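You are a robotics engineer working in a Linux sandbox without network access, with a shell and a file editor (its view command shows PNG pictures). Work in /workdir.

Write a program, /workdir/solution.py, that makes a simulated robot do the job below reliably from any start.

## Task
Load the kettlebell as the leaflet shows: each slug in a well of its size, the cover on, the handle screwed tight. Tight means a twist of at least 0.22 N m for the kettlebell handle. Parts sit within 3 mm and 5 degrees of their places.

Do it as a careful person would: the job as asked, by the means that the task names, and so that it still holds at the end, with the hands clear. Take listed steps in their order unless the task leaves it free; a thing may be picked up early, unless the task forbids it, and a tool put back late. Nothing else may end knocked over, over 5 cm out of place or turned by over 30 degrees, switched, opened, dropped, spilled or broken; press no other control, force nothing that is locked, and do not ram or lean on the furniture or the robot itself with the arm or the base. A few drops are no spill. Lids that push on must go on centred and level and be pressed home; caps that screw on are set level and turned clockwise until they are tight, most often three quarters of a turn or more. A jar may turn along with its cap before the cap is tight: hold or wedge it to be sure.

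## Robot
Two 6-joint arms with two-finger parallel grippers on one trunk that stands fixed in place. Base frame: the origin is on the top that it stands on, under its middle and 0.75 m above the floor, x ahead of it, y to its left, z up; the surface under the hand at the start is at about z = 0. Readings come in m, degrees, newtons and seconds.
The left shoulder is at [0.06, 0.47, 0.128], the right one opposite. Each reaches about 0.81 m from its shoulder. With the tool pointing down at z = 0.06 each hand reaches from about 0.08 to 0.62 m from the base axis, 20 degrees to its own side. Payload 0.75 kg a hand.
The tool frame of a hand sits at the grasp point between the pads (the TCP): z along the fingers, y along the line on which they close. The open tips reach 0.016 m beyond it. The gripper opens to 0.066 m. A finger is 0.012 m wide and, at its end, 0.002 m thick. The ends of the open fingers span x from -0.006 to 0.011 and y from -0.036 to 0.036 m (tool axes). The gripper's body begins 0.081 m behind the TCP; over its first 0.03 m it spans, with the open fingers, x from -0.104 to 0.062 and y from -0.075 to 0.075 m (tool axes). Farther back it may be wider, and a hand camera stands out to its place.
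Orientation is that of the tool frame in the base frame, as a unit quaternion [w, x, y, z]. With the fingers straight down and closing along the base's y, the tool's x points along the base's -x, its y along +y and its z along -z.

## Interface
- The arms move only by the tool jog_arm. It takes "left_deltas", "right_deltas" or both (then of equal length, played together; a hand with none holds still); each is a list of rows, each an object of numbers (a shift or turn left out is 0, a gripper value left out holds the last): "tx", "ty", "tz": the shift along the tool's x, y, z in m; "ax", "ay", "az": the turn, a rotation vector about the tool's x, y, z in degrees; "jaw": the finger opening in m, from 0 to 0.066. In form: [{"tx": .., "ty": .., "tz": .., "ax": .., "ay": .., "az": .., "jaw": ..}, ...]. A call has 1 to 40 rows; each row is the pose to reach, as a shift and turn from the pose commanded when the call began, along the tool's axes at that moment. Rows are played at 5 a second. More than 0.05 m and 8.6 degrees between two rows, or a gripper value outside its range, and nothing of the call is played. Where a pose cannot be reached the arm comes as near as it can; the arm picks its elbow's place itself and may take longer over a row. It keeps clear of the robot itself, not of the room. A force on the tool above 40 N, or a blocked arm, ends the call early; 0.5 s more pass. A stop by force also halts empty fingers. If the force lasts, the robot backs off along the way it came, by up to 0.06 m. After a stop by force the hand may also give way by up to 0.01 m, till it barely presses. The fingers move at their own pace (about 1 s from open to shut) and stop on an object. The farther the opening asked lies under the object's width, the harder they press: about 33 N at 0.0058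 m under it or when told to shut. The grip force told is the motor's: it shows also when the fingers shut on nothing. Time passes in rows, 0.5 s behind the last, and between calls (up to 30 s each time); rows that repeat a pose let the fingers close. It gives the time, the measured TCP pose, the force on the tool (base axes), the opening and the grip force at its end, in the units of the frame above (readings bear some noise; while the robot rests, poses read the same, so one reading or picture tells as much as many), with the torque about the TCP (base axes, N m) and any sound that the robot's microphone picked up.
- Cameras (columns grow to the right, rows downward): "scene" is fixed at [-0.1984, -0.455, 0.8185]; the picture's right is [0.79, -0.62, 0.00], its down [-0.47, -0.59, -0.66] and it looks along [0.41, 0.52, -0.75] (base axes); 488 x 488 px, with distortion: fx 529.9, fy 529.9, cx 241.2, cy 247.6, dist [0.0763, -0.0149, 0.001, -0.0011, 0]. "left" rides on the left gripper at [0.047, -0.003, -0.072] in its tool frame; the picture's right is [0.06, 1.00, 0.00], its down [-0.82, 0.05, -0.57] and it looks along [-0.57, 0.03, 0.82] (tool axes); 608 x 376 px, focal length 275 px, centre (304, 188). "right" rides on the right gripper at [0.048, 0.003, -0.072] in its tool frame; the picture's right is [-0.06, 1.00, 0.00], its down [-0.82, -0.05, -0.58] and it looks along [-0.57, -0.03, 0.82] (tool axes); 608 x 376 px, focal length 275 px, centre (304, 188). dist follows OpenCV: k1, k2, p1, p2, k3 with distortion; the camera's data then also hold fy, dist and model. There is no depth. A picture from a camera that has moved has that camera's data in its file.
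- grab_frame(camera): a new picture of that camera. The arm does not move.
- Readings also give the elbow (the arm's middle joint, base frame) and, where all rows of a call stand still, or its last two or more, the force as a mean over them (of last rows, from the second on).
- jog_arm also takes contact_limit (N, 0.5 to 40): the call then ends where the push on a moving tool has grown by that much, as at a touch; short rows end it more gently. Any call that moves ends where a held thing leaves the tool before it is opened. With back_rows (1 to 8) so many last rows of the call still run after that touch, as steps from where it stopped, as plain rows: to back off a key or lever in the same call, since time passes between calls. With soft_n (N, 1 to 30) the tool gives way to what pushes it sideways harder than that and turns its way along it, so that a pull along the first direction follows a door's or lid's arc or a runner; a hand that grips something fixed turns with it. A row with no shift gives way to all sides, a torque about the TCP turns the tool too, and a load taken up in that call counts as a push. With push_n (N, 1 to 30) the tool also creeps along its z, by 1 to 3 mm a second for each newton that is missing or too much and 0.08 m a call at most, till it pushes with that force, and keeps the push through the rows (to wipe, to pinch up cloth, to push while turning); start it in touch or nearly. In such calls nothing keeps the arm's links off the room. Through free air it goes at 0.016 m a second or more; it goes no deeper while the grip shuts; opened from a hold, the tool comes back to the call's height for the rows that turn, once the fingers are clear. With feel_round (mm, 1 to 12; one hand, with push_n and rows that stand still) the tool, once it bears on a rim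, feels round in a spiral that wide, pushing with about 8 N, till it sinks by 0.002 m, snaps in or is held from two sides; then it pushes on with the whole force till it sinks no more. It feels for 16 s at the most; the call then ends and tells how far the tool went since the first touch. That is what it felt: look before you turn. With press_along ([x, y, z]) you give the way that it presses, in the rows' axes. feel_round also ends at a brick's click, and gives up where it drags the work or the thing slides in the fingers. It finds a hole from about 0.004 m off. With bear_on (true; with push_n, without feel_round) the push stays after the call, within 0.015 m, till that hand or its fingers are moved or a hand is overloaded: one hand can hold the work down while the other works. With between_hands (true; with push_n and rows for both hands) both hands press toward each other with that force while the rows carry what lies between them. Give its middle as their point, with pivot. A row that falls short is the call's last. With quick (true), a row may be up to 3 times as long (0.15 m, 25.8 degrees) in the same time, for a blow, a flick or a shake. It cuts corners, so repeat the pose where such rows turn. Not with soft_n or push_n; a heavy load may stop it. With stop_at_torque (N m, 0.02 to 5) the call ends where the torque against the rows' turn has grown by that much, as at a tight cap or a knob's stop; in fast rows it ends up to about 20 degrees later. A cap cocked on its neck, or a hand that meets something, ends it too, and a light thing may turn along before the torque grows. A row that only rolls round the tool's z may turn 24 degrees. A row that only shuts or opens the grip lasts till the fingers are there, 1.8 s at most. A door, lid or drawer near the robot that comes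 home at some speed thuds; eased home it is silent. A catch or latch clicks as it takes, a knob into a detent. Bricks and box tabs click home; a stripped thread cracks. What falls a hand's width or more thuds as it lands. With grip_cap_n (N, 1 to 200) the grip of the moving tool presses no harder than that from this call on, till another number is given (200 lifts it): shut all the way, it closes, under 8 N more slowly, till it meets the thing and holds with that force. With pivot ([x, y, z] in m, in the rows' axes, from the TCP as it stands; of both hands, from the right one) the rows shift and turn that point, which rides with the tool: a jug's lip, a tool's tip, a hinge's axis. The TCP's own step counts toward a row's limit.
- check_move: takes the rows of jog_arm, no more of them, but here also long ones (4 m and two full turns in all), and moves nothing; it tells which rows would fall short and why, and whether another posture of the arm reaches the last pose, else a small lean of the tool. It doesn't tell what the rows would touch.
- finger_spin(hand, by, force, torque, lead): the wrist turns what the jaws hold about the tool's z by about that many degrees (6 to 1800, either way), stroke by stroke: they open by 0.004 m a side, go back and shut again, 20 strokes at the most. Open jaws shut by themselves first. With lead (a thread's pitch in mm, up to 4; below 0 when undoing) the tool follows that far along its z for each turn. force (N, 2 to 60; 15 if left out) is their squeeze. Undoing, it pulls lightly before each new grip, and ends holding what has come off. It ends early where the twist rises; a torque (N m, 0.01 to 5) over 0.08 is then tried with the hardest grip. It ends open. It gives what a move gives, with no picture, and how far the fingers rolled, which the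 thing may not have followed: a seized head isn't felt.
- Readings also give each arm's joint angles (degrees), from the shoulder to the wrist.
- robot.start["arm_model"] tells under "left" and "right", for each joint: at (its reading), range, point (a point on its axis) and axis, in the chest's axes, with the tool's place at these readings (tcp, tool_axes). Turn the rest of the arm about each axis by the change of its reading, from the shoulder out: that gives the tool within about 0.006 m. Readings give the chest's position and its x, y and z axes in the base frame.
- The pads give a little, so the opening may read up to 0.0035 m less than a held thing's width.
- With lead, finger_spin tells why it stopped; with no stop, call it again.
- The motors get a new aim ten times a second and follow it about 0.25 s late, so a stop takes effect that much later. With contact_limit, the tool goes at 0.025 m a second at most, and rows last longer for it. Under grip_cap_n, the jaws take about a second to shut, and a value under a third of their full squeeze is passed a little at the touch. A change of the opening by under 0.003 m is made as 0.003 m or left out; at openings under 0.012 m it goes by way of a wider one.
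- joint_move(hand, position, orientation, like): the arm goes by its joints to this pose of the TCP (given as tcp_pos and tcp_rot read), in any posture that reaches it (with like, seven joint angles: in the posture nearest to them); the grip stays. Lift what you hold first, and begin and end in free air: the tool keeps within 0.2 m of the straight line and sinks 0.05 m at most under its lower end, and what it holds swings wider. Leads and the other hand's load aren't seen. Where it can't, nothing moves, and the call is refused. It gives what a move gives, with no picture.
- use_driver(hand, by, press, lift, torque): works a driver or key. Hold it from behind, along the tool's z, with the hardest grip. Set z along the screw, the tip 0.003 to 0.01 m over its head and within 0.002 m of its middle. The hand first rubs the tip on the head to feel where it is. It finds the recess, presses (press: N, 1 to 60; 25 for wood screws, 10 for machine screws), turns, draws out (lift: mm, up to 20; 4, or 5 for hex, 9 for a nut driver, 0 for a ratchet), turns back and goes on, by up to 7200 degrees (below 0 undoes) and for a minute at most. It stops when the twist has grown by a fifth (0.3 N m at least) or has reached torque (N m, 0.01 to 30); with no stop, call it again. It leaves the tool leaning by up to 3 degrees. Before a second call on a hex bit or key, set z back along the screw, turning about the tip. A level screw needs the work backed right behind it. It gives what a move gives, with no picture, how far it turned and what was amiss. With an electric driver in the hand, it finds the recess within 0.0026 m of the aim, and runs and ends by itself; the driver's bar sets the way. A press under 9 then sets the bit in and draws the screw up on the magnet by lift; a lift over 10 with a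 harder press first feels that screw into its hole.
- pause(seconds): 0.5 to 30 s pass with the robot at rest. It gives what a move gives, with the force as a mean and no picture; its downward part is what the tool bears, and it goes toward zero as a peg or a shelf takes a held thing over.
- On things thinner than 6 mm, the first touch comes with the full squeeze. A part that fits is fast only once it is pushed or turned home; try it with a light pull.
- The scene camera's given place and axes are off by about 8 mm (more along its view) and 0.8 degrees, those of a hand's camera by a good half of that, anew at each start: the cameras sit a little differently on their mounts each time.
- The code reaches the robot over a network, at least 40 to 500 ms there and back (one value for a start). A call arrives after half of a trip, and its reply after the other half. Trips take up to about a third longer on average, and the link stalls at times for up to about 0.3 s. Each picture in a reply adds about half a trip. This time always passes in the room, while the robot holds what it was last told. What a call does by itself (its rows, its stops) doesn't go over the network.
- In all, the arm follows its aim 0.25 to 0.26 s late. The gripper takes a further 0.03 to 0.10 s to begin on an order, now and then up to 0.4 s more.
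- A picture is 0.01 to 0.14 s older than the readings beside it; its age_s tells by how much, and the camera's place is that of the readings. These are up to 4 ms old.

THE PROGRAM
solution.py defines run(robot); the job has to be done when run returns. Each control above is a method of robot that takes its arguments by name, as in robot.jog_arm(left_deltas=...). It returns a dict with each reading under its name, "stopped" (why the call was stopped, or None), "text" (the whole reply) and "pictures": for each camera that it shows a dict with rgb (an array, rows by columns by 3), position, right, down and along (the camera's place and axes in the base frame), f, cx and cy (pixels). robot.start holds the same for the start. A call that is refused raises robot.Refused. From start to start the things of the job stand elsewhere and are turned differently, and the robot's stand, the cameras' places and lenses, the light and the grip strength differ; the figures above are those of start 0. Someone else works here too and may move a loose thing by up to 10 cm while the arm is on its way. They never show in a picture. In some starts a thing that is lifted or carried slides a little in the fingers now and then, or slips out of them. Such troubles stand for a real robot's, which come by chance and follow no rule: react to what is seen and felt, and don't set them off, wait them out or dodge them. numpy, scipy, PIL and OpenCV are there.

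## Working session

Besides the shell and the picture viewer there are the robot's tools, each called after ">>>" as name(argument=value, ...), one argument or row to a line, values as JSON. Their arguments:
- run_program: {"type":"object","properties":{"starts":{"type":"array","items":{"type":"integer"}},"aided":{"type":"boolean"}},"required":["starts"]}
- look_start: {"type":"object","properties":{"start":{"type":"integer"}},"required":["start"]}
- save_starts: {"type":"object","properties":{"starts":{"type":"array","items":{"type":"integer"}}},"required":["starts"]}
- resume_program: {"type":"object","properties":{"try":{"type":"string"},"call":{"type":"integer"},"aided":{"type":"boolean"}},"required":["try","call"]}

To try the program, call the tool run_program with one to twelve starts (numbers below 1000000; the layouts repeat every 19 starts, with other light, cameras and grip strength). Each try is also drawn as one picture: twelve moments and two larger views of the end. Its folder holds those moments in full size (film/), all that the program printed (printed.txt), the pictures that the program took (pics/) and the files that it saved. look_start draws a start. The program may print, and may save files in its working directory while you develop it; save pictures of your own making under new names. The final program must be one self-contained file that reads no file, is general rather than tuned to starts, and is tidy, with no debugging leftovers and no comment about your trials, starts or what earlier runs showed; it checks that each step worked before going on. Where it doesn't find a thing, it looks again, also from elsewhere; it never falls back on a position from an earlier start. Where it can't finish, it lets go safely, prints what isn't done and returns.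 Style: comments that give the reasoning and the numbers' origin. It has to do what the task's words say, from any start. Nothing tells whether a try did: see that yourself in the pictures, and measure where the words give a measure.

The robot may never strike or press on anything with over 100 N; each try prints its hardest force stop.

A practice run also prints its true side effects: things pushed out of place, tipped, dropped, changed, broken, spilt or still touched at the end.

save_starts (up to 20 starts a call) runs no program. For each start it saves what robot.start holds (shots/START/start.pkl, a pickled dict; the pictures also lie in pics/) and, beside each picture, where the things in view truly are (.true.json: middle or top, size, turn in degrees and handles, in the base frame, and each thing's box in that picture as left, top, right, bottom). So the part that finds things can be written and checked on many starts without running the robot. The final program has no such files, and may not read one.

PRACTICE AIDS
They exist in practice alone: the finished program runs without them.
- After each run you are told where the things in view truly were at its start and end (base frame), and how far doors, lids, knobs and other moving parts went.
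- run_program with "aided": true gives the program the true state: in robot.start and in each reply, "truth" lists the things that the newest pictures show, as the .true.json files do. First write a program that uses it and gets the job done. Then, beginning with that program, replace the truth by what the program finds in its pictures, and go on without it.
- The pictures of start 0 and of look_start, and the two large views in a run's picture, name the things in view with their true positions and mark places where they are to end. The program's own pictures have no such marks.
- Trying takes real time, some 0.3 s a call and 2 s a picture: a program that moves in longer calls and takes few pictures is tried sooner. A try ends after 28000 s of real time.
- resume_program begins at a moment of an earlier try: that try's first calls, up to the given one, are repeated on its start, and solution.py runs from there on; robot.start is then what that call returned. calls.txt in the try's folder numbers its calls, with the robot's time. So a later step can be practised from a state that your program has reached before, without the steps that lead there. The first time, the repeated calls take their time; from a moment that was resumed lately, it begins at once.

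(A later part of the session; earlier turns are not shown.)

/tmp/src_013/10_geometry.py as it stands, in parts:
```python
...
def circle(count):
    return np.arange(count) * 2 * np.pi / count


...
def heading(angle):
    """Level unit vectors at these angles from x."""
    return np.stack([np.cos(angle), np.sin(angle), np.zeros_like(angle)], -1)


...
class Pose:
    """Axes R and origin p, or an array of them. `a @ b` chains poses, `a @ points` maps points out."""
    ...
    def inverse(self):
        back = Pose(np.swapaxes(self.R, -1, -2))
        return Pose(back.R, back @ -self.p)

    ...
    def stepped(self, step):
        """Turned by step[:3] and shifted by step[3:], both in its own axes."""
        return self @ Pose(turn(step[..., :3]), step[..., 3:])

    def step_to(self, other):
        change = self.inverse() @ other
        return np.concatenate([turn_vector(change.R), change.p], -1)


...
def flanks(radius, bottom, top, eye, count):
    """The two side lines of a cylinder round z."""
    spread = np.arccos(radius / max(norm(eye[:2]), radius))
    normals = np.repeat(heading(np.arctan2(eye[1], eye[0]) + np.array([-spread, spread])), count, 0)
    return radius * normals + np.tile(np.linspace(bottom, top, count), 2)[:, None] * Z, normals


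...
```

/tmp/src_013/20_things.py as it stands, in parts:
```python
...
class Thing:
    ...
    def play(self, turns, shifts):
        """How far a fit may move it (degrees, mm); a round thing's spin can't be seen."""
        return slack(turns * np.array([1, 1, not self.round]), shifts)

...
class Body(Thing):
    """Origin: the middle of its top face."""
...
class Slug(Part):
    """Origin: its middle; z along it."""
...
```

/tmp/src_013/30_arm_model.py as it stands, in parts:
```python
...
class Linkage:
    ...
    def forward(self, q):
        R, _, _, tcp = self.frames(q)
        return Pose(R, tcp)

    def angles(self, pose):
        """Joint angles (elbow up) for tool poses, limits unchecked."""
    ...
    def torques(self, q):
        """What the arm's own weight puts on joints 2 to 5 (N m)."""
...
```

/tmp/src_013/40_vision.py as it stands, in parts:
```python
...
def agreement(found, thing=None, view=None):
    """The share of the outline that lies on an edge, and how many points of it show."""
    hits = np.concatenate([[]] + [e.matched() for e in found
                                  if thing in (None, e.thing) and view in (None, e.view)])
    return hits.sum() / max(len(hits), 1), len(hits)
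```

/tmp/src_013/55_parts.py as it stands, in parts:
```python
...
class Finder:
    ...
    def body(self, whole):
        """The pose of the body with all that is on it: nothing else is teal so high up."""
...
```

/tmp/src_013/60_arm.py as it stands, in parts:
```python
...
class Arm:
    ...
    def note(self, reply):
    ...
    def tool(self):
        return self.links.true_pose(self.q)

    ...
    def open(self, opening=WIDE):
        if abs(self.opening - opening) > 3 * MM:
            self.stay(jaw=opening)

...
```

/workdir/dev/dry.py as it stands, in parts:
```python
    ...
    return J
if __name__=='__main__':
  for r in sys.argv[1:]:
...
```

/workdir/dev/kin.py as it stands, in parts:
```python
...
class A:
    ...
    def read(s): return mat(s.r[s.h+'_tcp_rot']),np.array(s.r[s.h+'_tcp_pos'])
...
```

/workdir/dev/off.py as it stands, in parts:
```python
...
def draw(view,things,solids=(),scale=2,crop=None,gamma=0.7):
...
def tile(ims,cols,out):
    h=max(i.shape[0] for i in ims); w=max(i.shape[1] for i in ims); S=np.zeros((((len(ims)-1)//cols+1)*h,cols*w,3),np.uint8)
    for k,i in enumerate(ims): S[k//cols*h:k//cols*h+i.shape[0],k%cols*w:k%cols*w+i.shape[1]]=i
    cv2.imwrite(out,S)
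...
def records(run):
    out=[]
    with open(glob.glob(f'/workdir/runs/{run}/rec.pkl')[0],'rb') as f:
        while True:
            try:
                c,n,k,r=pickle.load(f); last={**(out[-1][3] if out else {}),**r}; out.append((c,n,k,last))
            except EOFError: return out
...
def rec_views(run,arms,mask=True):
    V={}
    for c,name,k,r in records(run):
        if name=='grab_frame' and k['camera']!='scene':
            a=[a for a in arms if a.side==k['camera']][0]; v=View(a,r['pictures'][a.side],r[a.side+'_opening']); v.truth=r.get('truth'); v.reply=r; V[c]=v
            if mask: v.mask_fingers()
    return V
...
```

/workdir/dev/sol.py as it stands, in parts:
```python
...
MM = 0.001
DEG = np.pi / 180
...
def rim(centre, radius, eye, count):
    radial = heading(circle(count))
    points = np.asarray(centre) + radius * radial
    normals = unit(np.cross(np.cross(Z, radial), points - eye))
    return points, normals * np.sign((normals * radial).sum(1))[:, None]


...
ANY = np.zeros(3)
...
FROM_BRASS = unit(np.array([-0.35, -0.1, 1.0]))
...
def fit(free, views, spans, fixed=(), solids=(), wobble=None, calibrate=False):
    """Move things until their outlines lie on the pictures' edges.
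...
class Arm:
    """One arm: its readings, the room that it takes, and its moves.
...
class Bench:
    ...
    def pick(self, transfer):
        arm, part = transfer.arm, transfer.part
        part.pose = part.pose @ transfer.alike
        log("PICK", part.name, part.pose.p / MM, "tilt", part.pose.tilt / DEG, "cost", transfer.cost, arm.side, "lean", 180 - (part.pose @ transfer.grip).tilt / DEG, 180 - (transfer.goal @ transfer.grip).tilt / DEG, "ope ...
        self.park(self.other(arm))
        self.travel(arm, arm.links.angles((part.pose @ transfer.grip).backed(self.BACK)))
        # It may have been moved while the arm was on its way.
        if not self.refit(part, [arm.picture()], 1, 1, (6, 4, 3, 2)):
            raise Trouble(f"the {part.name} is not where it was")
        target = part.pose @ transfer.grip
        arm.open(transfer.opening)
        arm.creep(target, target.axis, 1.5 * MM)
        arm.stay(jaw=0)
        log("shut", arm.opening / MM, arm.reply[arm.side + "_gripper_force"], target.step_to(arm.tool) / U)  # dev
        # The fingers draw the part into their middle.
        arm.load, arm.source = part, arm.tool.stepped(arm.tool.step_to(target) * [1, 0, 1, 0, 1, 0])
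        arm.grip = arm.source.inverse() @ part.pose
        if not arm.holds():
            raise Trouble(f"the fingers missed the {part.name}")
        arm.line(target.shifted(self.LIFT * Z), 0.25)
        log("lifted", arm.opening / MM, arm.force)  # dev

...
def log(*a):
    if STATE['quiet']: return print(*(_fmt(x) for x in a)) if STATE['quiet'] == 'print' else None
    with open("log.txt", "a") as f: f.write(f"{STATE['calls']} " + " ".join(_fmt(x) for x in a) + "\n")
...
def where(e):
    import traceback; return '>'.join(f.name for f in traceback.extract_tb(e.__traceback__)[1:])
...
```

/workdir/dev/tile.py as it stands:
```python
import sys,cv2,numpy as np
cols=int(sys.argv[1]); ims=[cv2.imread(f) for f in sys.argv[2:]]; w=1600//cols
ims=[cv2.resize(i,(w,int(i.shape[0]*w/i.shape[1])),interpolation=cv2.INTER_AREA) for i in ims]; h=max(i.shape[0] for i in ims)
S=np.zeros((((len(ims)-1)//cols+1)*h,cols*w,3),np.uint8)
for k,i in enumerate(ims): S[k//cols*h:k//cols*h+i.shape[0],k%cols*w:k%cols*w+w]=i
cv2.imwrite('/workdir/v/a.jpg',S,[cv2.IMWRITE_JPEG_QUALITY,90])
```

```bash
cd /workdir/dev && cat > lag.py <<'E'
from off import *
import matplotlib; matplotlib.use('Agg'); import matplotlib.pyplot as plt
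def series(run,side):
    R=records(run)
    class Rb: start=R[0][3]
    a=Arm(Rb,side); cmd=a.read; out=[]; q0=a.q; c0=a.q
    for c,n,k,r in R[1:]:
        rows=k.get(side+'_deltas') if n=='jog_arm' else None
        if not rows: continue
        S=np.array([[row[x] for x in ('ax','ay','az','tx','ty','tz')] for row in rows])*[DEG,DEG,DEG,1,1,1]
        P=cmd.stepped(S); a.note(r); cmd=P[-1]
        if r['stopped']: cmd=a.read
        C=a.links.angles(cmd); load=r[side+'_gripper_force']>10
        # joint torques from the wrench
        Jm=a.links.forward(a.q).step_to(a.links.forward(a.q+1e-5*np.eye(6)))/1e-5
        tau=Jm[:,:3]@(a.torque@a.read.R)+Jm[:,3:]@(a.force@a.read.R)
        out.append(dict(c=c,q=a.q,dq=a.q-q0,dc=C-c0,lag=C-a.q,g=a.links.torques(a.q),load=load,tau=tau,stop=bool(r['stopped']),n=len(rows),open=a.opening)); q0,c0=a.q,C
    return {k:np.array([o[k] for o in out]) for k in out[0]}
if __name__=='__main__':
    fig,ax=plt.subplots(3,4,figsize=(16,10))
    for i,(run,side) in enumerate([('013_start38','left'),('013_start41','right'),('013_start44','left'),('013_start45','left')]):
        D=series(run,side)
        for row,j in enumerate((1,2)):
            d=D['dq'][:,j]/DEG; col=np.where(d>0.15,'r',np.where(d<-0.15,'b','0.6'))
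            for m,l in (('o',False),('x',True)):
                s=D['load']==l; ax[row,i].scatter(D['g'][s,j-1],D['lag'][s,j]/DEG,c=col[s],marker=m,s=np.where(np.abs(d[s])>4,50,12))
            ax[row,i].set_title(f'{run} j{j+1} lag vs gravity'); ax[row,i].grid()
        ax[2,i].scatter(D['tau'][:,1],D['lag'][:,1]/DEG,c=D['g'][:,0],s=12); ax[2,i].set_title('j2 lag vs tau'); ax[2,i].grid()
    plt.tight_layout(); plt.savefig('../v/a.png',dpi=95)
E
OMP_NUM_THREADS=1 python3 lag.py
```

```text
Traceback (most recent call last):
  File "/workdir/dev/lag.py", line 2, in <module>
    import matplotlib; matplotlib.use('Agg'); import matplotlib.pyplot as plt
    ^^^^^^^^^^^^^^^^^
ModuleNotFoundError: No module named 'matplotlib'
```

View /workdir/v/a.png

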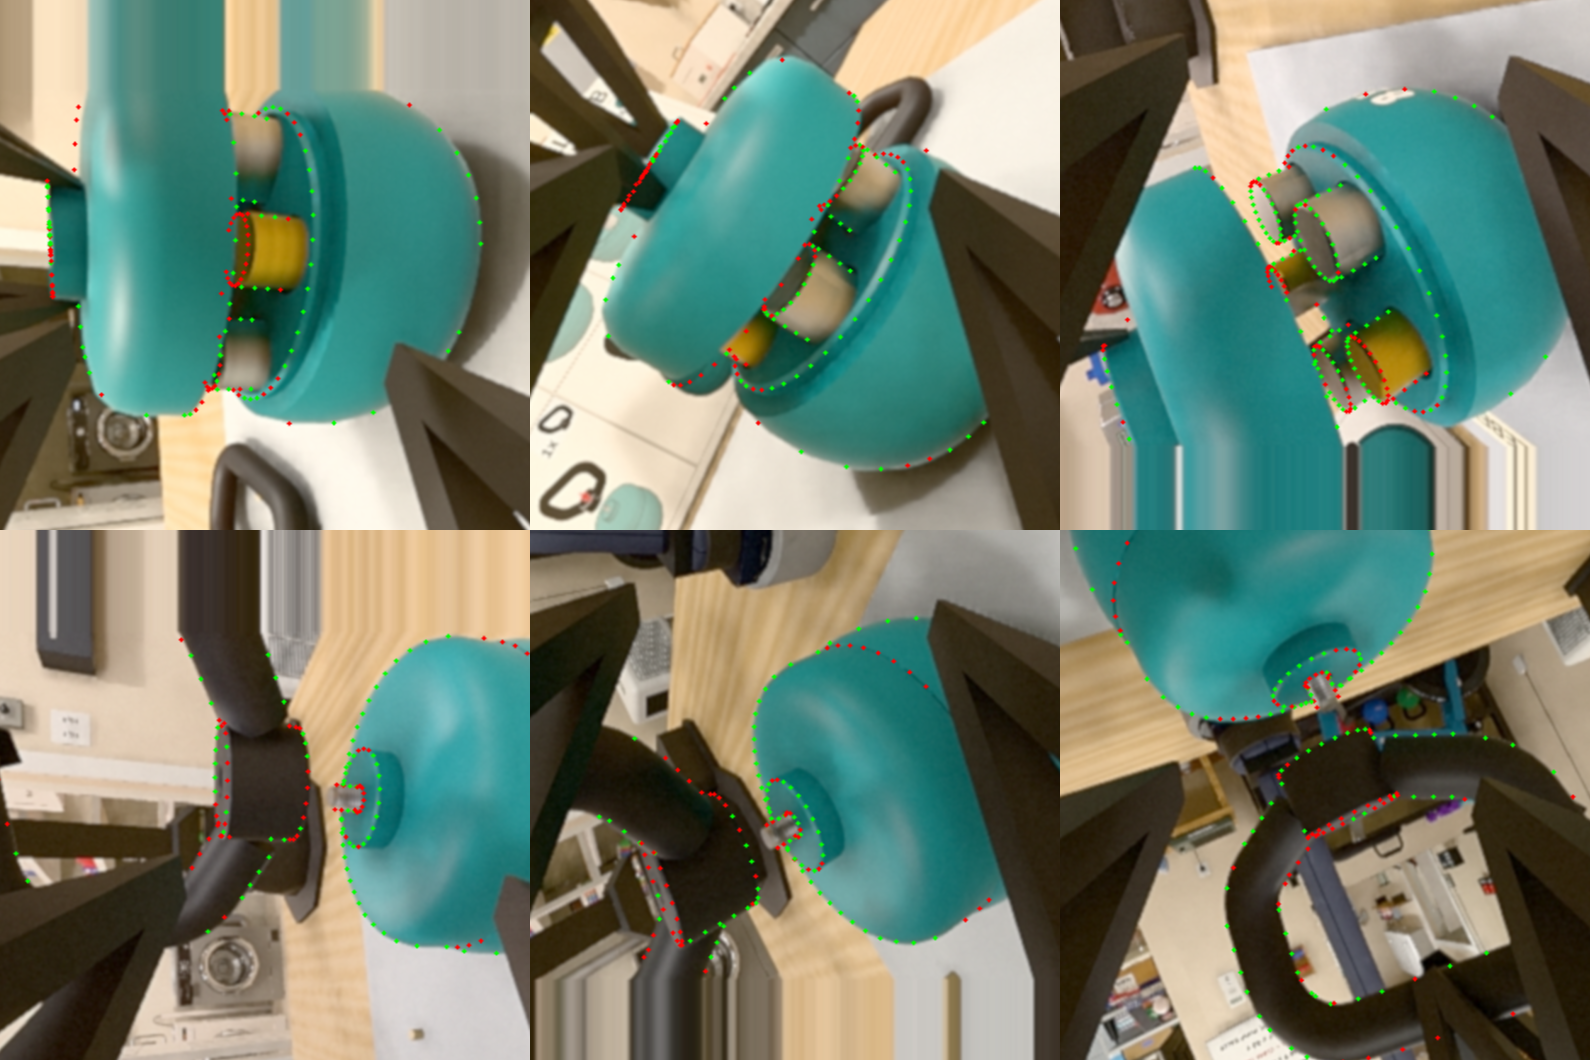

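```bash
cd /workdir/dev && python3 - <<'E'
s=open('lag.py').read()
s=s.replace("import matplotlib; matplotlib.use('Agg'); import matplotlib.pyplot as plt\n",'''def scatter(x,y,cols,sizes,title,fill=None,W=400,H=300):
    im=np.full((H,W,3),255,np.uint8); lo=np.array([x.min(),np.percentile(y,1)]); hi=np.array([x.max(),np.percentile(y,99)]); m=(hi-lo)*.08; lo-=m; hi+=m
    for k in range(len(x)): cv2.circle(im,(int((x[k]-lo[0])/(hi[0]-lo[0])*W),int(H-(y[k]-lo[1])/(hi[1]-lo[1])*H)),int(sizes[k]),tuple(map(int,cols[k])),-1 if fill is None or fill[k] else 1,cv2.LINE_AA)
    cv2.putText(im,f'{title} x {lo[0]:.1f}..{hi[0]:.1f} y {lo[1]:.2f}..{hi[1]:.2f}',(4,14),0,0.42,(0,0,0),1); cv2.rectangle(im,(0,0),(W-1,H-1),(0,0,0)); return im
''')
s=s[:s.index("if __name__")]+'''if __name__=='__main__':
    ims=[]
    for i,(run,side) in enumerate([('013_start38','left'),('013_start41','right'),('013_start44','left')]):
        D=series(run,side)
        for j in (1,2):
            d=D['dq'][:,j]/DEG; col=np.where(d[:,None]>0.15,[0,0,255],np.where(d[:,None]<-0.15,[255,0,0],[150,150,150])); sz=np.where(np.abs(d)>4,5,2)
            ims.append(scatter(D['g'][:,j-1],D['lag'][:,j]/DEG,col,sz,f'j{j+1} lag/grav',~D['load']))
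            ims.append(scatter(D['tau'][:,j],D['lag'][:,j]/DEG,col,sz,f'j{j+1} lag/tau',~D['load']))
    tile(ims,4,'../v/a.png')
'''
open('lag.py','w').write(s)
E
OMP_NUM_THREADS=1 python3 lag.py
```

```text
(no output)
```

View /workdir/v/a.png

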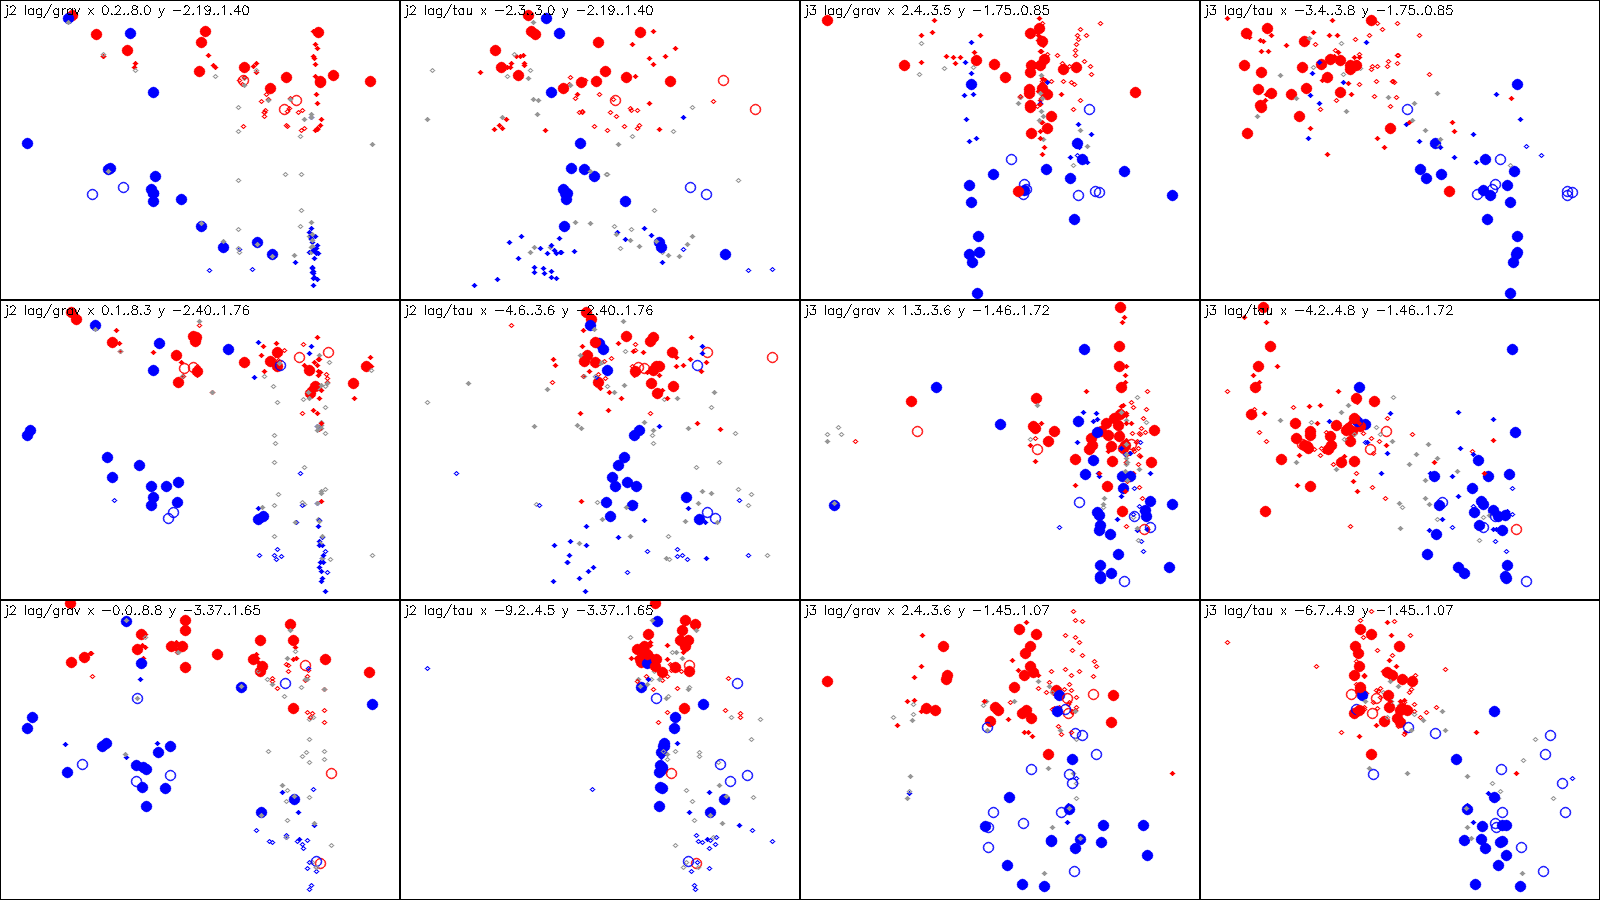

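```bash
cd /workdir/dev && cat > lag2.py <<'E'
from lag import *
from scipy.optimize import least_squares
ims=[]
for run in ('013_start38','013_start41','013_start44','013_start45'):
  for side in ('left','right'):
    D=series(run,side); R=records(run)
    class Rb: start=R[0][3]
    a=Arm(Rb,side); L=a.links; C=L.forward(D['q']+D['lag']); first=np.cumsum(D['stop'])==0
    sg=np.sign(D['dq']); ok=(np.abs(D['dq'])>0.5*DEG)&(np.abs(D['dq']).max(1,keepdims=True)<25*DEG)&~D['stop'][:,None]
    g=np.c_[np.zeros(len(sg)),D['g'],np.zeros(len(sg))]
    Jz=(L.forward(D['q'][:,None]+1e-5*np.eye(6)).p-L.forward(D['q']).p[:,None])[...,2]/1e-5; gl=-Jz*2.8*D['load'][:,None]
    def lag(e):
        E=a.read.stepped(e*U)@a.read.inverse(); return np.where(first[:,None],L.angles(E@C)-D['q'],D['lag'])/DEG
    def res(e,out=False):
        l=lag(e); rr=[];P=[]
        for j in range(6):
            A=np.c_[sg[:,j],sg[:,j]*np.abs(g[:,j]+gl[:,j]),g[:,j],gl[:,j]][ok[:,j]]; p=np.linalg.solve(A.T@A+np.diag([1e-3,.3,.3,.3]),A.T@l[ok[:,j],j]); rr.append(l[ok[:,j],j]-A@p); P.append(np.r_[p,1.48*np.median(np.abs(rr[-1]))])
        return np.array(P) if out else np.concatenate(rr)
    e=least_squares(res,np.zeros(6),loss='soft_l1',f_scale=0.1).x; P=res(e,True); print(run[-2:],side[0],e,'|',P[0,[0,4]],P[1],P[2],P[3,[0,4]],P[4,[0,4]],P[5,[0,4]])
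    if side=='left' and run[-2:]!='41':
        l=lag(e)
        for j in (0,1,2,4):
            d=D['dq'][:,j]/DEG; col=np.where(d[:,None]>0.15,[0,0,255],np.where(d[:,None]<-0.15,[255,0,0],[150,150,150])); sz=np.where(np.abs(d)>4,5,2)
            ims.append(scatter(g[:,j]+gl[:,j] if j else D['q'][:,0],l[:,j],col,sz,f'j{j+1} lag/grav',~D['load']))
tile(ims,4,'../v/a.png')
E
OMP_NUM_THREADS=1 python3 lag2.py
```

```text
38 l [-0.03 -0.34 -0.06  1.02  1.4  -1.78] | [0.19 0.1 ] [ 0.5   0.1  -0.15 -0.36  0.17] [ 0.5   0.01  0.07 -0.2   0.25] [0.1  0.09] [0.4  0.24] [0.13 0.16]
38 r [-0.91 -0.45  0.02 -0.03 -1.46 -7.87] | [0.05 0.14] [ 0.65  0.05 -0.15 -0.16  0.28] [ 0.55 -0.02 -0.13  0.06  0.3 ] [0.09 0.18] [0.31 0.3 ] [0.06 0.18]
41 l [ 0.78 -0.69 -0.    1.61  0.7  -7.23] | [0.12 0.07] [-0.07  0.16 -0.21 -0.33  0.28] [-0.02  0.13 -0.1  -0.12  0.23] [0.03 0.22] [0.17 0.24] [0.08 0.22]
41 r [ -1.1   -0.79   0.04   1.33  -2.58 -11.26] | [0.2  0.17] [ 0.54  0.11 -0.25 -0.05  0.28] [ 0.49 -0.01 -0.03 -0.28  0.34] [0.09 0.19] [0.27 0.3 ] [0.14 0.25]
44 l [ 0.29 -0.66  0.22  1.18 -0.25 -4.74] | [0.18 0.13] [ 0.79  0.04 -0.1  -0.28  0.29] [ 0.43  0.02 -0.07  0.1   0.25] [0.21 0.26] [0.16 0.3 ] [0.1  0.26]
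44 r [-0.77 -0.27 -0.01 -3.2  -0.75 -3.67] | [0.2  0.15] [ 0.48  0.12 -0.18 -0.12  0.23] [ 0.26  0.1  -0.15  0.    0.28] [0.1  0.27] [0.25 0.22] [0.16 0.19]
45 l [ 1.01 -0.8  -0.02  1.27  1.3  -9.56] | [0.16 0.12] [ 0.3   0.14 -0.23 -0.27  0.13] [ 0.35  0.02 -0.09 -0.22  0.24] [0.03 0.25] [0.13 0.3 ] [0.05 0.16]
45 r [-0.48 -0.54 -0.04  0.81 -0.55 -4.92] | [0.06 0.17] [ 0.62  0.1  -0.17 -0.14  0.16] [ 0.05  0.15 -0.03 -0.18  0.32] [0.07 0.2 ] [0.29 0.28] [0.16 0.16]
```

View /workdir/v/a.png

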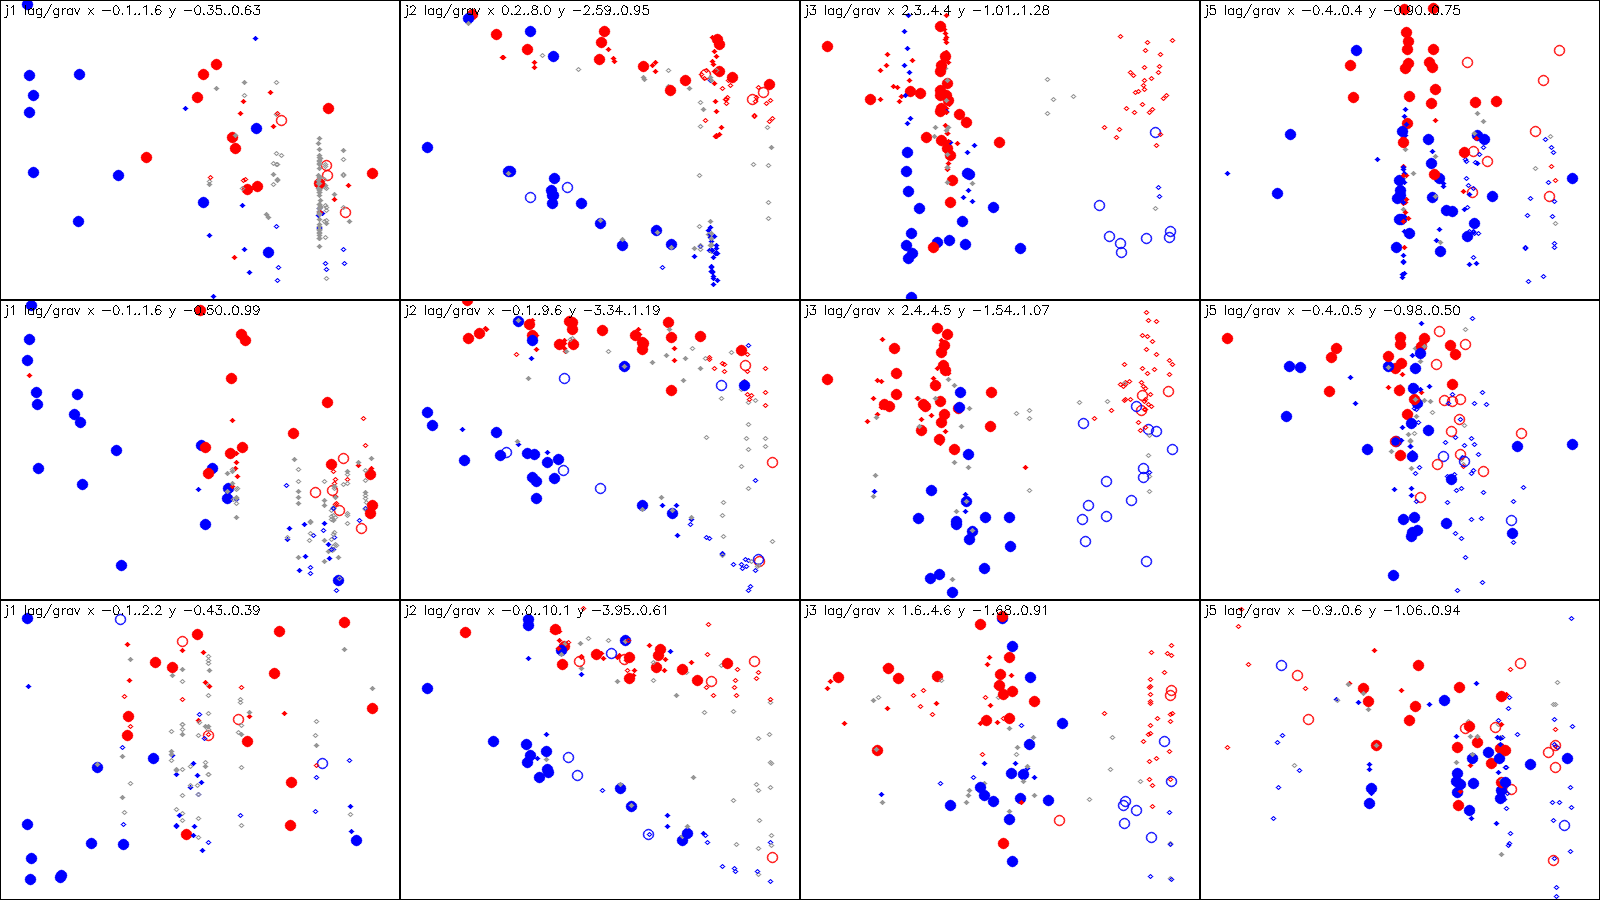

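```bash
cd /workdir/dev && python3 tile.py 2 ../runs/013_start44/d0188_br0.jpg ../runs/013_start44/d0188_wh0.jpg ../runs/013_start41/d0169_br0.jpg ../runs/013_start41/d0169_wh0.jpg; cd ..; for r in 38 41 44 45; do grep -A2 -E "^[0-9]+ body " runs/013_start$r/log.txt | grep -B1 -A1 "refit" | python3 -c "
import sys,re,numpy as np
L=[l for l in sys.stdin if l.strip()!='--']
for b,f,t in zip(L[::3],L[1::3],L[2::3]):
    n=lambda s:[float(x) for x in re.findall(r'-?\d+\.?\d*',s)]
    B,F,T=n(b),n(f),np.array(n(t)[1:]).reshape(-1,5); s=T[T[:,2].argmax()]
    print(int(F[0]),f.split()[2],'body',B[1:6],'tilt',F[6],'true',min(s[4],180-s[4]),'moved',F[7:],'est-true',np.round(np.array(F[3:6])-s[:3],1))
"; done
```

```text
46 steel body [0.89, 90.0, -0.23, 0.38, 0.47] tilt 0.64 true 0.0 moved [-0.078, -0.88, 0.96, 0.51] est-true [-1.9 -1.6  0.5]
66 steel body [0.95, 63.0, 0.3, -0.79, -0.26] tilt 0.6 true 0.0 moved [-1.63, -0.24, 2.14, 0.83] est-true [-2.7 -0.9  0.6]
88 steel body [0.86, 35.0, 0.26, 0.19, 0.71] tilt 1.13 true 1.0 moved [0.021, -0.94, 2.24, 1.18] est-true [-2.9 -0.9  1.7]
109 brass body [0.79, 107.0, -0.34, 0.48, -2.31] tilt 1.67 true 1.0 moved [-0.18, 1.1, -1.5, 1.4] est-true [-3.  -1.7 -1.2]
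130 brass body [0.59, 102.0, -1.08, -0.59, 1.68] tilt 2.3 true 1.0 moved [-0.25, -0.55, 1.53, 2.13] est-true [-2.1 -2.6  0. ]
81 steel body [0.91, 103.0, -0.14, 0.17, 1.21] tilt 0.32 true 2.0 moved [1.27, -0.31, 0.69, 0.35] est-true [ 0.9 -2.  -0.4]
101 steel body [0.82, 40.0, 2.17, 0.11, -0.4] tilt 2.98 true 2.0 moved [-1.41, 1.23, 4.17, 2.87] est-true [-1.2 -1.1  2.6]
122 steel body [0.89, 55.0, -2.05, -0.43, 0.41] tilt 1.48 true 1.0 moved [0.27, 0.076, 1.16, 2.07] est-true [-0.8 -1.1  0.7]
145 brass body [0.74, 113.0, -0.29, 0.75, 0.18] tilt 1.09 true 1.0 moved [0.47, -1.9, 0.13, 1.11] est-true [ 0.5 -2.1  0.4]
169 brass body [0.63, 116.0, 0.24, -0.21, -2.95] tilt 1.09 true 0.0 moved [1.2, 2.26, -1.27, 1.57] est-true [-0.2 -1.9 -0.9]
174 brass body [0.75, 99.0, -0.33, -0.35, -0.65] tilt 1.61 true 1.0 moved [-0.92, -0.41, -0.039, 1.38] est-true [-0.7 -2.8 -1.7]
45 steel body [0.84, 96.0, -0.057, -0.18, 0.95] tilt 1.89 true 1.0 moved [1.67, -0.087, -2.33, 2.31] est-true [ 4.5  0.2 -1.3]
72 steel body [0.84, 38.0, 0.077, -0.48, 0.21] tilt 2.69 true 1.0 moved [0.16, -0.27, 0.46, 2.44] est-true [3.1 1.2 0.7]
136 steel body [0.88, 67.0, -0.094, 0.24, 0.48] tilt 2.16 true 0.0 moved [-1.26, -0.72, -3.03, 1.99] est-true [ 2.9 -0.5  0.2]
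146 steel body [0.79, 81.0, -0.037, -0.2, -0.096] tilt 2.77 true 0.0 moved [0.22, 0.72, 0.47, 1.61] est-true [ 3.4 -0.2  0.5]
168 brass body [0.75, 110.0, -0.14, 0.21, 0.75] tilt 2.27 true 1.0 moved [-0.68, -1.0, -1.79, 2.7] est-true [ 3.2 -0.8 -1.5]
188 brass body [0.72, 74.0, 1.38, -1.34, 0.13] tilt 5.89 true 1.0 moved [-1.31, 1.93, -1.04, 5.05] est-true [ 3.1  2.4 -0.3]
194 brass body [0.8, 60.0, -0.49, 0.8, -0.5] tilt 4.75 true 6.0 moved [1.32, -2.12, 1.09, 3.75] est-true [ 4.5 -0.5 -0.4]
45 steel body [0.87, 105.0, -0.058, -0.18, 0.83] tilt 1.14 true 1.0 moved [2.0, -0.77, -1.0, 1.63] est-true [-0.5  0.7 -0.1]
67 steel body [0.74, 99.0, -0.23, 0.36, 0.66] tilt 1.18 true 1.0 moved [0.9, -0.64, 1.87, 1.24] est-true [-0.9  2.6  0.9]
108 steel body [0.84, 44.0, 0.6, -0.66, -0.51] tilt 0.35 true 1.0 moved [0.92, -1.13, 1.86, 0.88] est-true [-1.8  1.1  1.4]
134 brass body [0.78, 124.0, -0.99, 0.66, 1.37] tilt 3.08 true 0.0 moved [1.7, -0.66, 0.33, 2.93] est-true [-1.  -0.8 -1.1]
175 brass body [0.66, 103.0, 0.59, 0.29, -2.3] tilt 1.93 true 1.0 moved [1.59, 0.11, -0.2, 2.3] est-true [ 0.4 -0.1  1.4]
```

View /workdir/v/a.jpg

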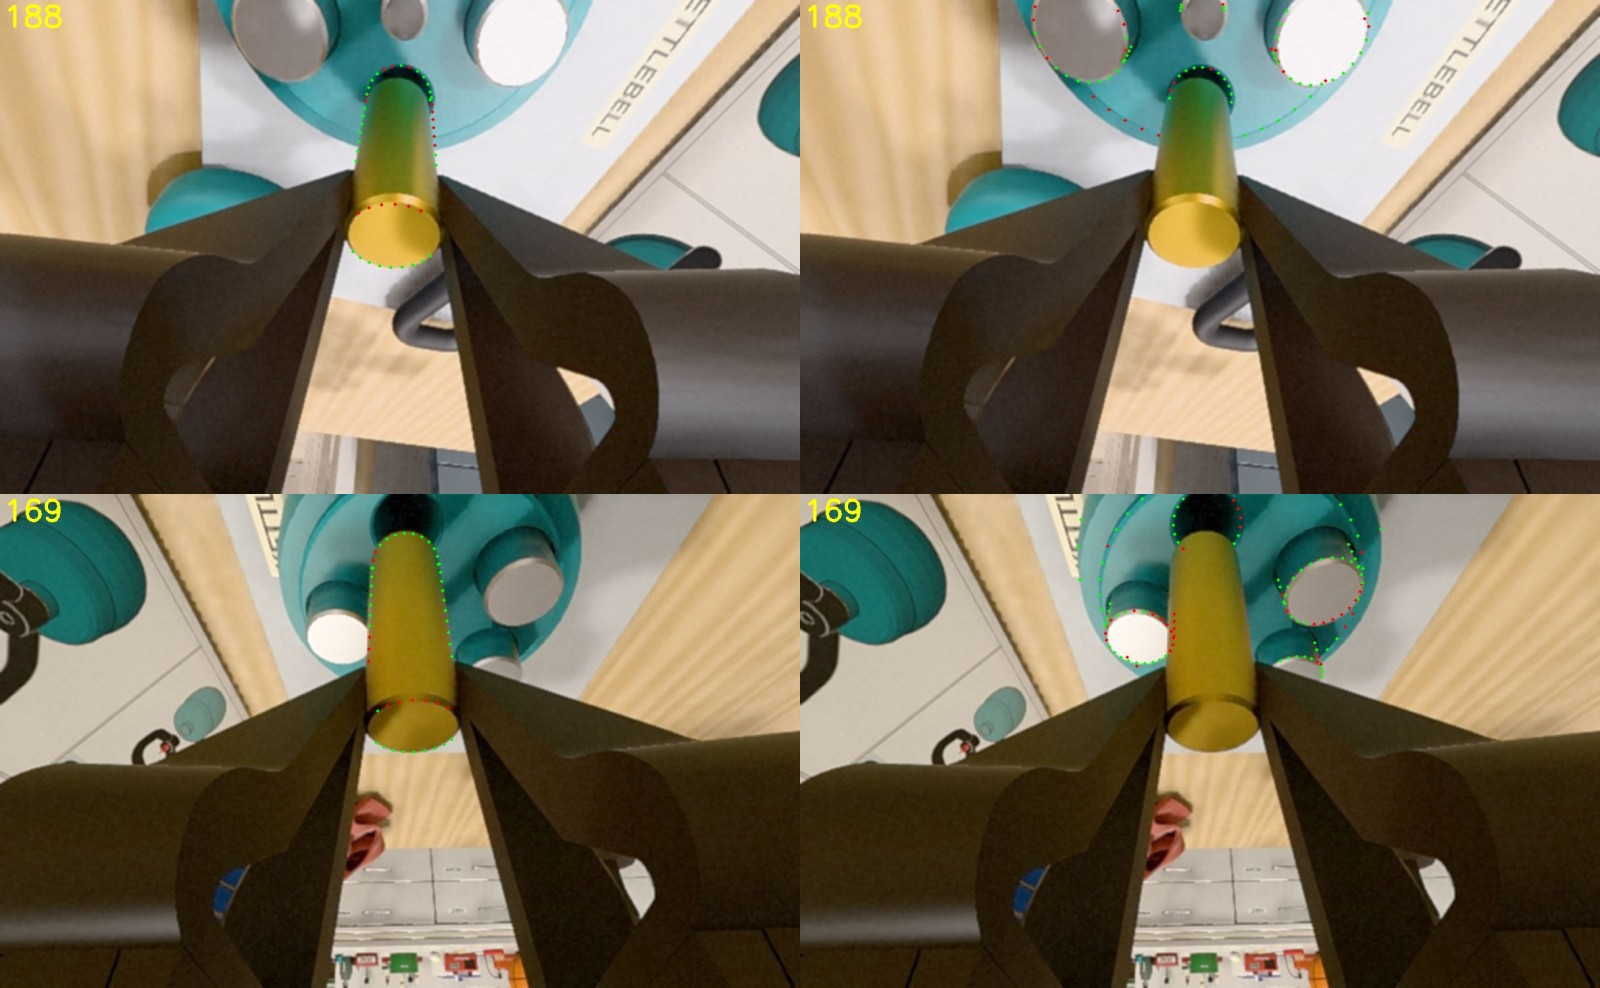

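```bash
cd /workdir/dev && cat > t9.py <<'E'
from off import *
import re
cases=[]
for r in (38,41,44,45):
    run=f'013_start{r}'; L=open(f'../runs/{run}/log.txt').read().split('\n'); J=pickle.load(open(sorted(glob.glob(f'../runs/{run}/state*'))[0],'rb')); V=rec_views(run,J.arms)
    n=lambda s:[float(x) for x in re.findall(r'-?\d+\.?\d*',s)]
    for b,f,t in zip(L,L[1:],L[2:]):
        if re.match(r'\d+ body ',b) and 'refit' in f:
            F,T=n(f),np.array(n(t)[1:]).reshape(-1,5); s=T[T[:,2].argmax()]
            off=J.body.pose.p-np.r_[T[0,:2]*MM,Body.HEIGHT]
            cases.append((V[int(F[0])],f.split()[2],s[:3]*MM+off,min(s[4],180-s[4])))
old=Slug.edges
def two(b,dr=0):
    def edges(self,eye,view):
        tone=FROM_BRASS if self.metal=='brass' else ANY; r=self.radius+dr; out=[(flanks(r,0.003-self.HALF,self.HALF-0.003,eye,14),tone)]
        for end in (-1,1):
            for rr,z in ((r,self.HALF-b),(r-b,self.HALF)): out.append((rim(end*z*Z,rr,eye,24),ANY))
        return out
    return edges
def sil(b,dr=0):
    def edges(self,eye,view):
        tone=FROM_BRASS if self.metal=='brass' else ANY; r=self.radius+dr; out=[(flanks(r,0.003-self.HALF,self.HALF-0.003,eye,14),tone)]
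        rad=heading(circle(24))
        for end in (-1,1):
            for rr,z,na,nb in ((r,self.HALF-b,rad,rad+end*Z),(r-b,self.HALF,rad+end*Z,end*Z)):
                p,nn=rim(end*z*Z,rr,eye,24); fa,fb=(((eye-p)*m).sum(1)>0 for m in (na,nb))
                out+=[((p[fa^fb],nn[fa^fb]),tone),((p[fa&fb],nn[fa&fb]),ANY)]
        return out
    return edges
if __name__=='__main__':
  for name,e in [('old',old)]+[(f'sil {b} {dr}',sil(b*MM,dr*MM)) for b in (0.8,1.0,1.2,1.5) for dr in (0,0.1)]:
    Slug.edges=e; R=[]
    for v,m,p,t in cases:
        s=Slug(m,Pose(p=p)); f=fit({s:s.play(4,3)},[v],(6,4,3,2,2)); R.append([agreement(f)[0],s.pose.tilt/DEG-t,*((s.pose.p-p)@v.tool.R/MM)])
    R=np.array(R); print(name,np.median(R,0),1.48*np.median(np.abs(R-np.median(R,0)),0))
E
OMP_NUM_THREADS=1 python3 t9.py
```

```text
old [0.84 0.74 0.57 0.94 0.92] [0.05 1.23 0.93 0.98 0.87]
sil 0.8 0 [0.76 0.63 0.21 0.91 0.74] [0.08 1.21 0.42 0.98 1.5 ]
sil 0.8 0.1 [ 0.78  0.77 -0.01  0.93  1.09] [0.06 1.25 0.41 0.96 1.36]
sil 1.0 0 [0.77 0.32 0.36 0.89 0.3 ] [0.11 1.07 0.58 0.95 1.75]
sil 1.0 0.1 [0.77 0.47 0.16 0.9  0.75] [0.08 1.22 0.57 0.94 1.73]
sil 1.2 0 [ 0.83  0.18  0.57  0.91 -0.63] [0.15 0.95 0.5  0.9  1.38]
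sil 1.2 0.1 [ 0.79  0.19  0.32  0.93 -0.13] [0.09 0.96 0.56 0.89 1.36]
sil 1.5 0 [ 0.72  0.17  0.61  0.88 -0.92] [0.06 1.25 0.59 0.94 1.55]
sil 1.5 0.1 [ 0.74  0.11  0.39  0.9  -0.69] [0.08 0.79 0.51 0.94 1.31]
```

```bash
cd /workdir/dev && cat > t10.py <<'E'
from t9 import *
for metal in ('steel','brass'):
  for name,e in [(f'sil {b} {dr}',sil(b*MM,dr*MM)) for b in (1.1,1.2,1.3,1.4) for dr in (0,0.1)]:
    Slug.edges=e; R=[]
    for v,m,p,t in cases:
        if m==metal: s=Slug(m,Pose(p=p)); f=fit({s:s.play(4,3)},[v],(6,4,3,2,2)); R.append([agreement(f)[0],s.pose.tilt/DEG-t,*((s.pose.p-p)@v.tool.R/MM)])
    R=np.array(R); print(metal,name,np.median(R,0),1.48*np.median(np.abs(R-np.median(R,0)),0),np.sort(R[:,0])[[0,-3,-1]])
Slug.edges=sil(1.2*MM,0.1*MM); ims=[]
for v,m,p,t in cases[:12]:
    s=Slug(m,Pose(p=p)); f=fit({s:s.play(4,3)},[v],(6,4,3,2,2)); im=draw(v,[s],scale=2.4,crop=480)[:,110:370].copy(); cv2.putText(im,f'{agreement(f)[0]:.2f}',(4,20),0,0.7,(0,255,255),2); ims.append(im)
tile(ims,6,'../v/a.png')
E
OMP_NUM_THREADS=1 python3 t10.py
```

```text
steel sil 1.1 0 [0.77 0.28 0.66 1.05 0.38] [0.15 1.44 0.28 0.84 1.81] [0.66 0.93 0.98]
steel sil 1.1 0.1 [0.77 0.38 0.39 1.05 0.77] [0.15 1.46 0.32 0.83 1.79] [0.67 0.93 0.96]
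steel sil 1.2 0 [ 0.87  0.18  0.67  1.03 -0.73] [0.14 0.95 0.2  0.83 1.53] [0.64 0.94 0.96]
steel sil 1.2 0.1 [ 0.89  0.22  0.46  1.03 -0.3 ] [0.09 1.   0.22 0.81 1.45] [0.7  0.92 0.95]
steel sil 1.3 0 [ 0.85  0.1   0.72  1.02 -0.88] [0.12 0.94 0.21 0.8  1.6 ] [0.66 0.93 0.96]
steel sil 1.3 0.1 [ 0.88  0.18  0.52  1.02 -0.64] [0.08 0.92 0.19 0.78 0.92] [0.73 0.93 0.93]
steel sil 1.4 0 [0.75 0.25 0.81 1.02 0.07] [0.09 1.44 0.2  0.75 1.75] [0.67 0.89 0.96]
steel sil 1.4 0.1 [ 0.82  0.17  0.53  1.02 -0.6 ] [0.09 1.17 0.22 0.76 1.58] [0.69 0.89 0.95]
brass sil 1.1 0 [ 0.81  0.12  0.08  0.36 -0.32] [0.13 0.99 0.42 1.11 1.71] [0.43 0.89 0.91]
brass sil 1.1 0.1 [ 0.78 -0.03 -0.24  0.39  0.22] [0.07 0.81 0.41 1.09 2.01] [0.47 0.84 0.89]
brass sil 1.2 0 [ 0.79  0.15  0.14  0.36 -0.6 ] [0.11 1.01 0.4  1.09 1.57] [0.43 0.85 0.88]
brass sil 1.2 0.1 [ 0.77  0.05 -0.2   0.37 -0.07] [0.07 0.9  0.39 1.07 1.82] [0.42 0.82 0.84]
brass sil 1.3 0 [ 0.77  0.21  0.17  0.36 -0.84] [0.08 1.07 0.42 1.09 1.37] [0.43 0.84 0.86]
brass sil 1.3 0.1 [ 0.76  0.11 -0.16  0.37 -0.26] [0.05 1.02 0.42 1.07 1.74] [0.44 0.79 0.86]
brass sil 1.4 0 [ 0.75  0.26  0.2   0.37 -0.98] [0.07 1.35 0.54 1.07 1.31] [0.45 0.78 0.86]
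brass sil 1.4 0.1 [ 0.74  0.08 -0.18  0.39 -0.42] [0.04 1.01 0.5  1.06 1.66] [0.49 0.77 0.81]
```

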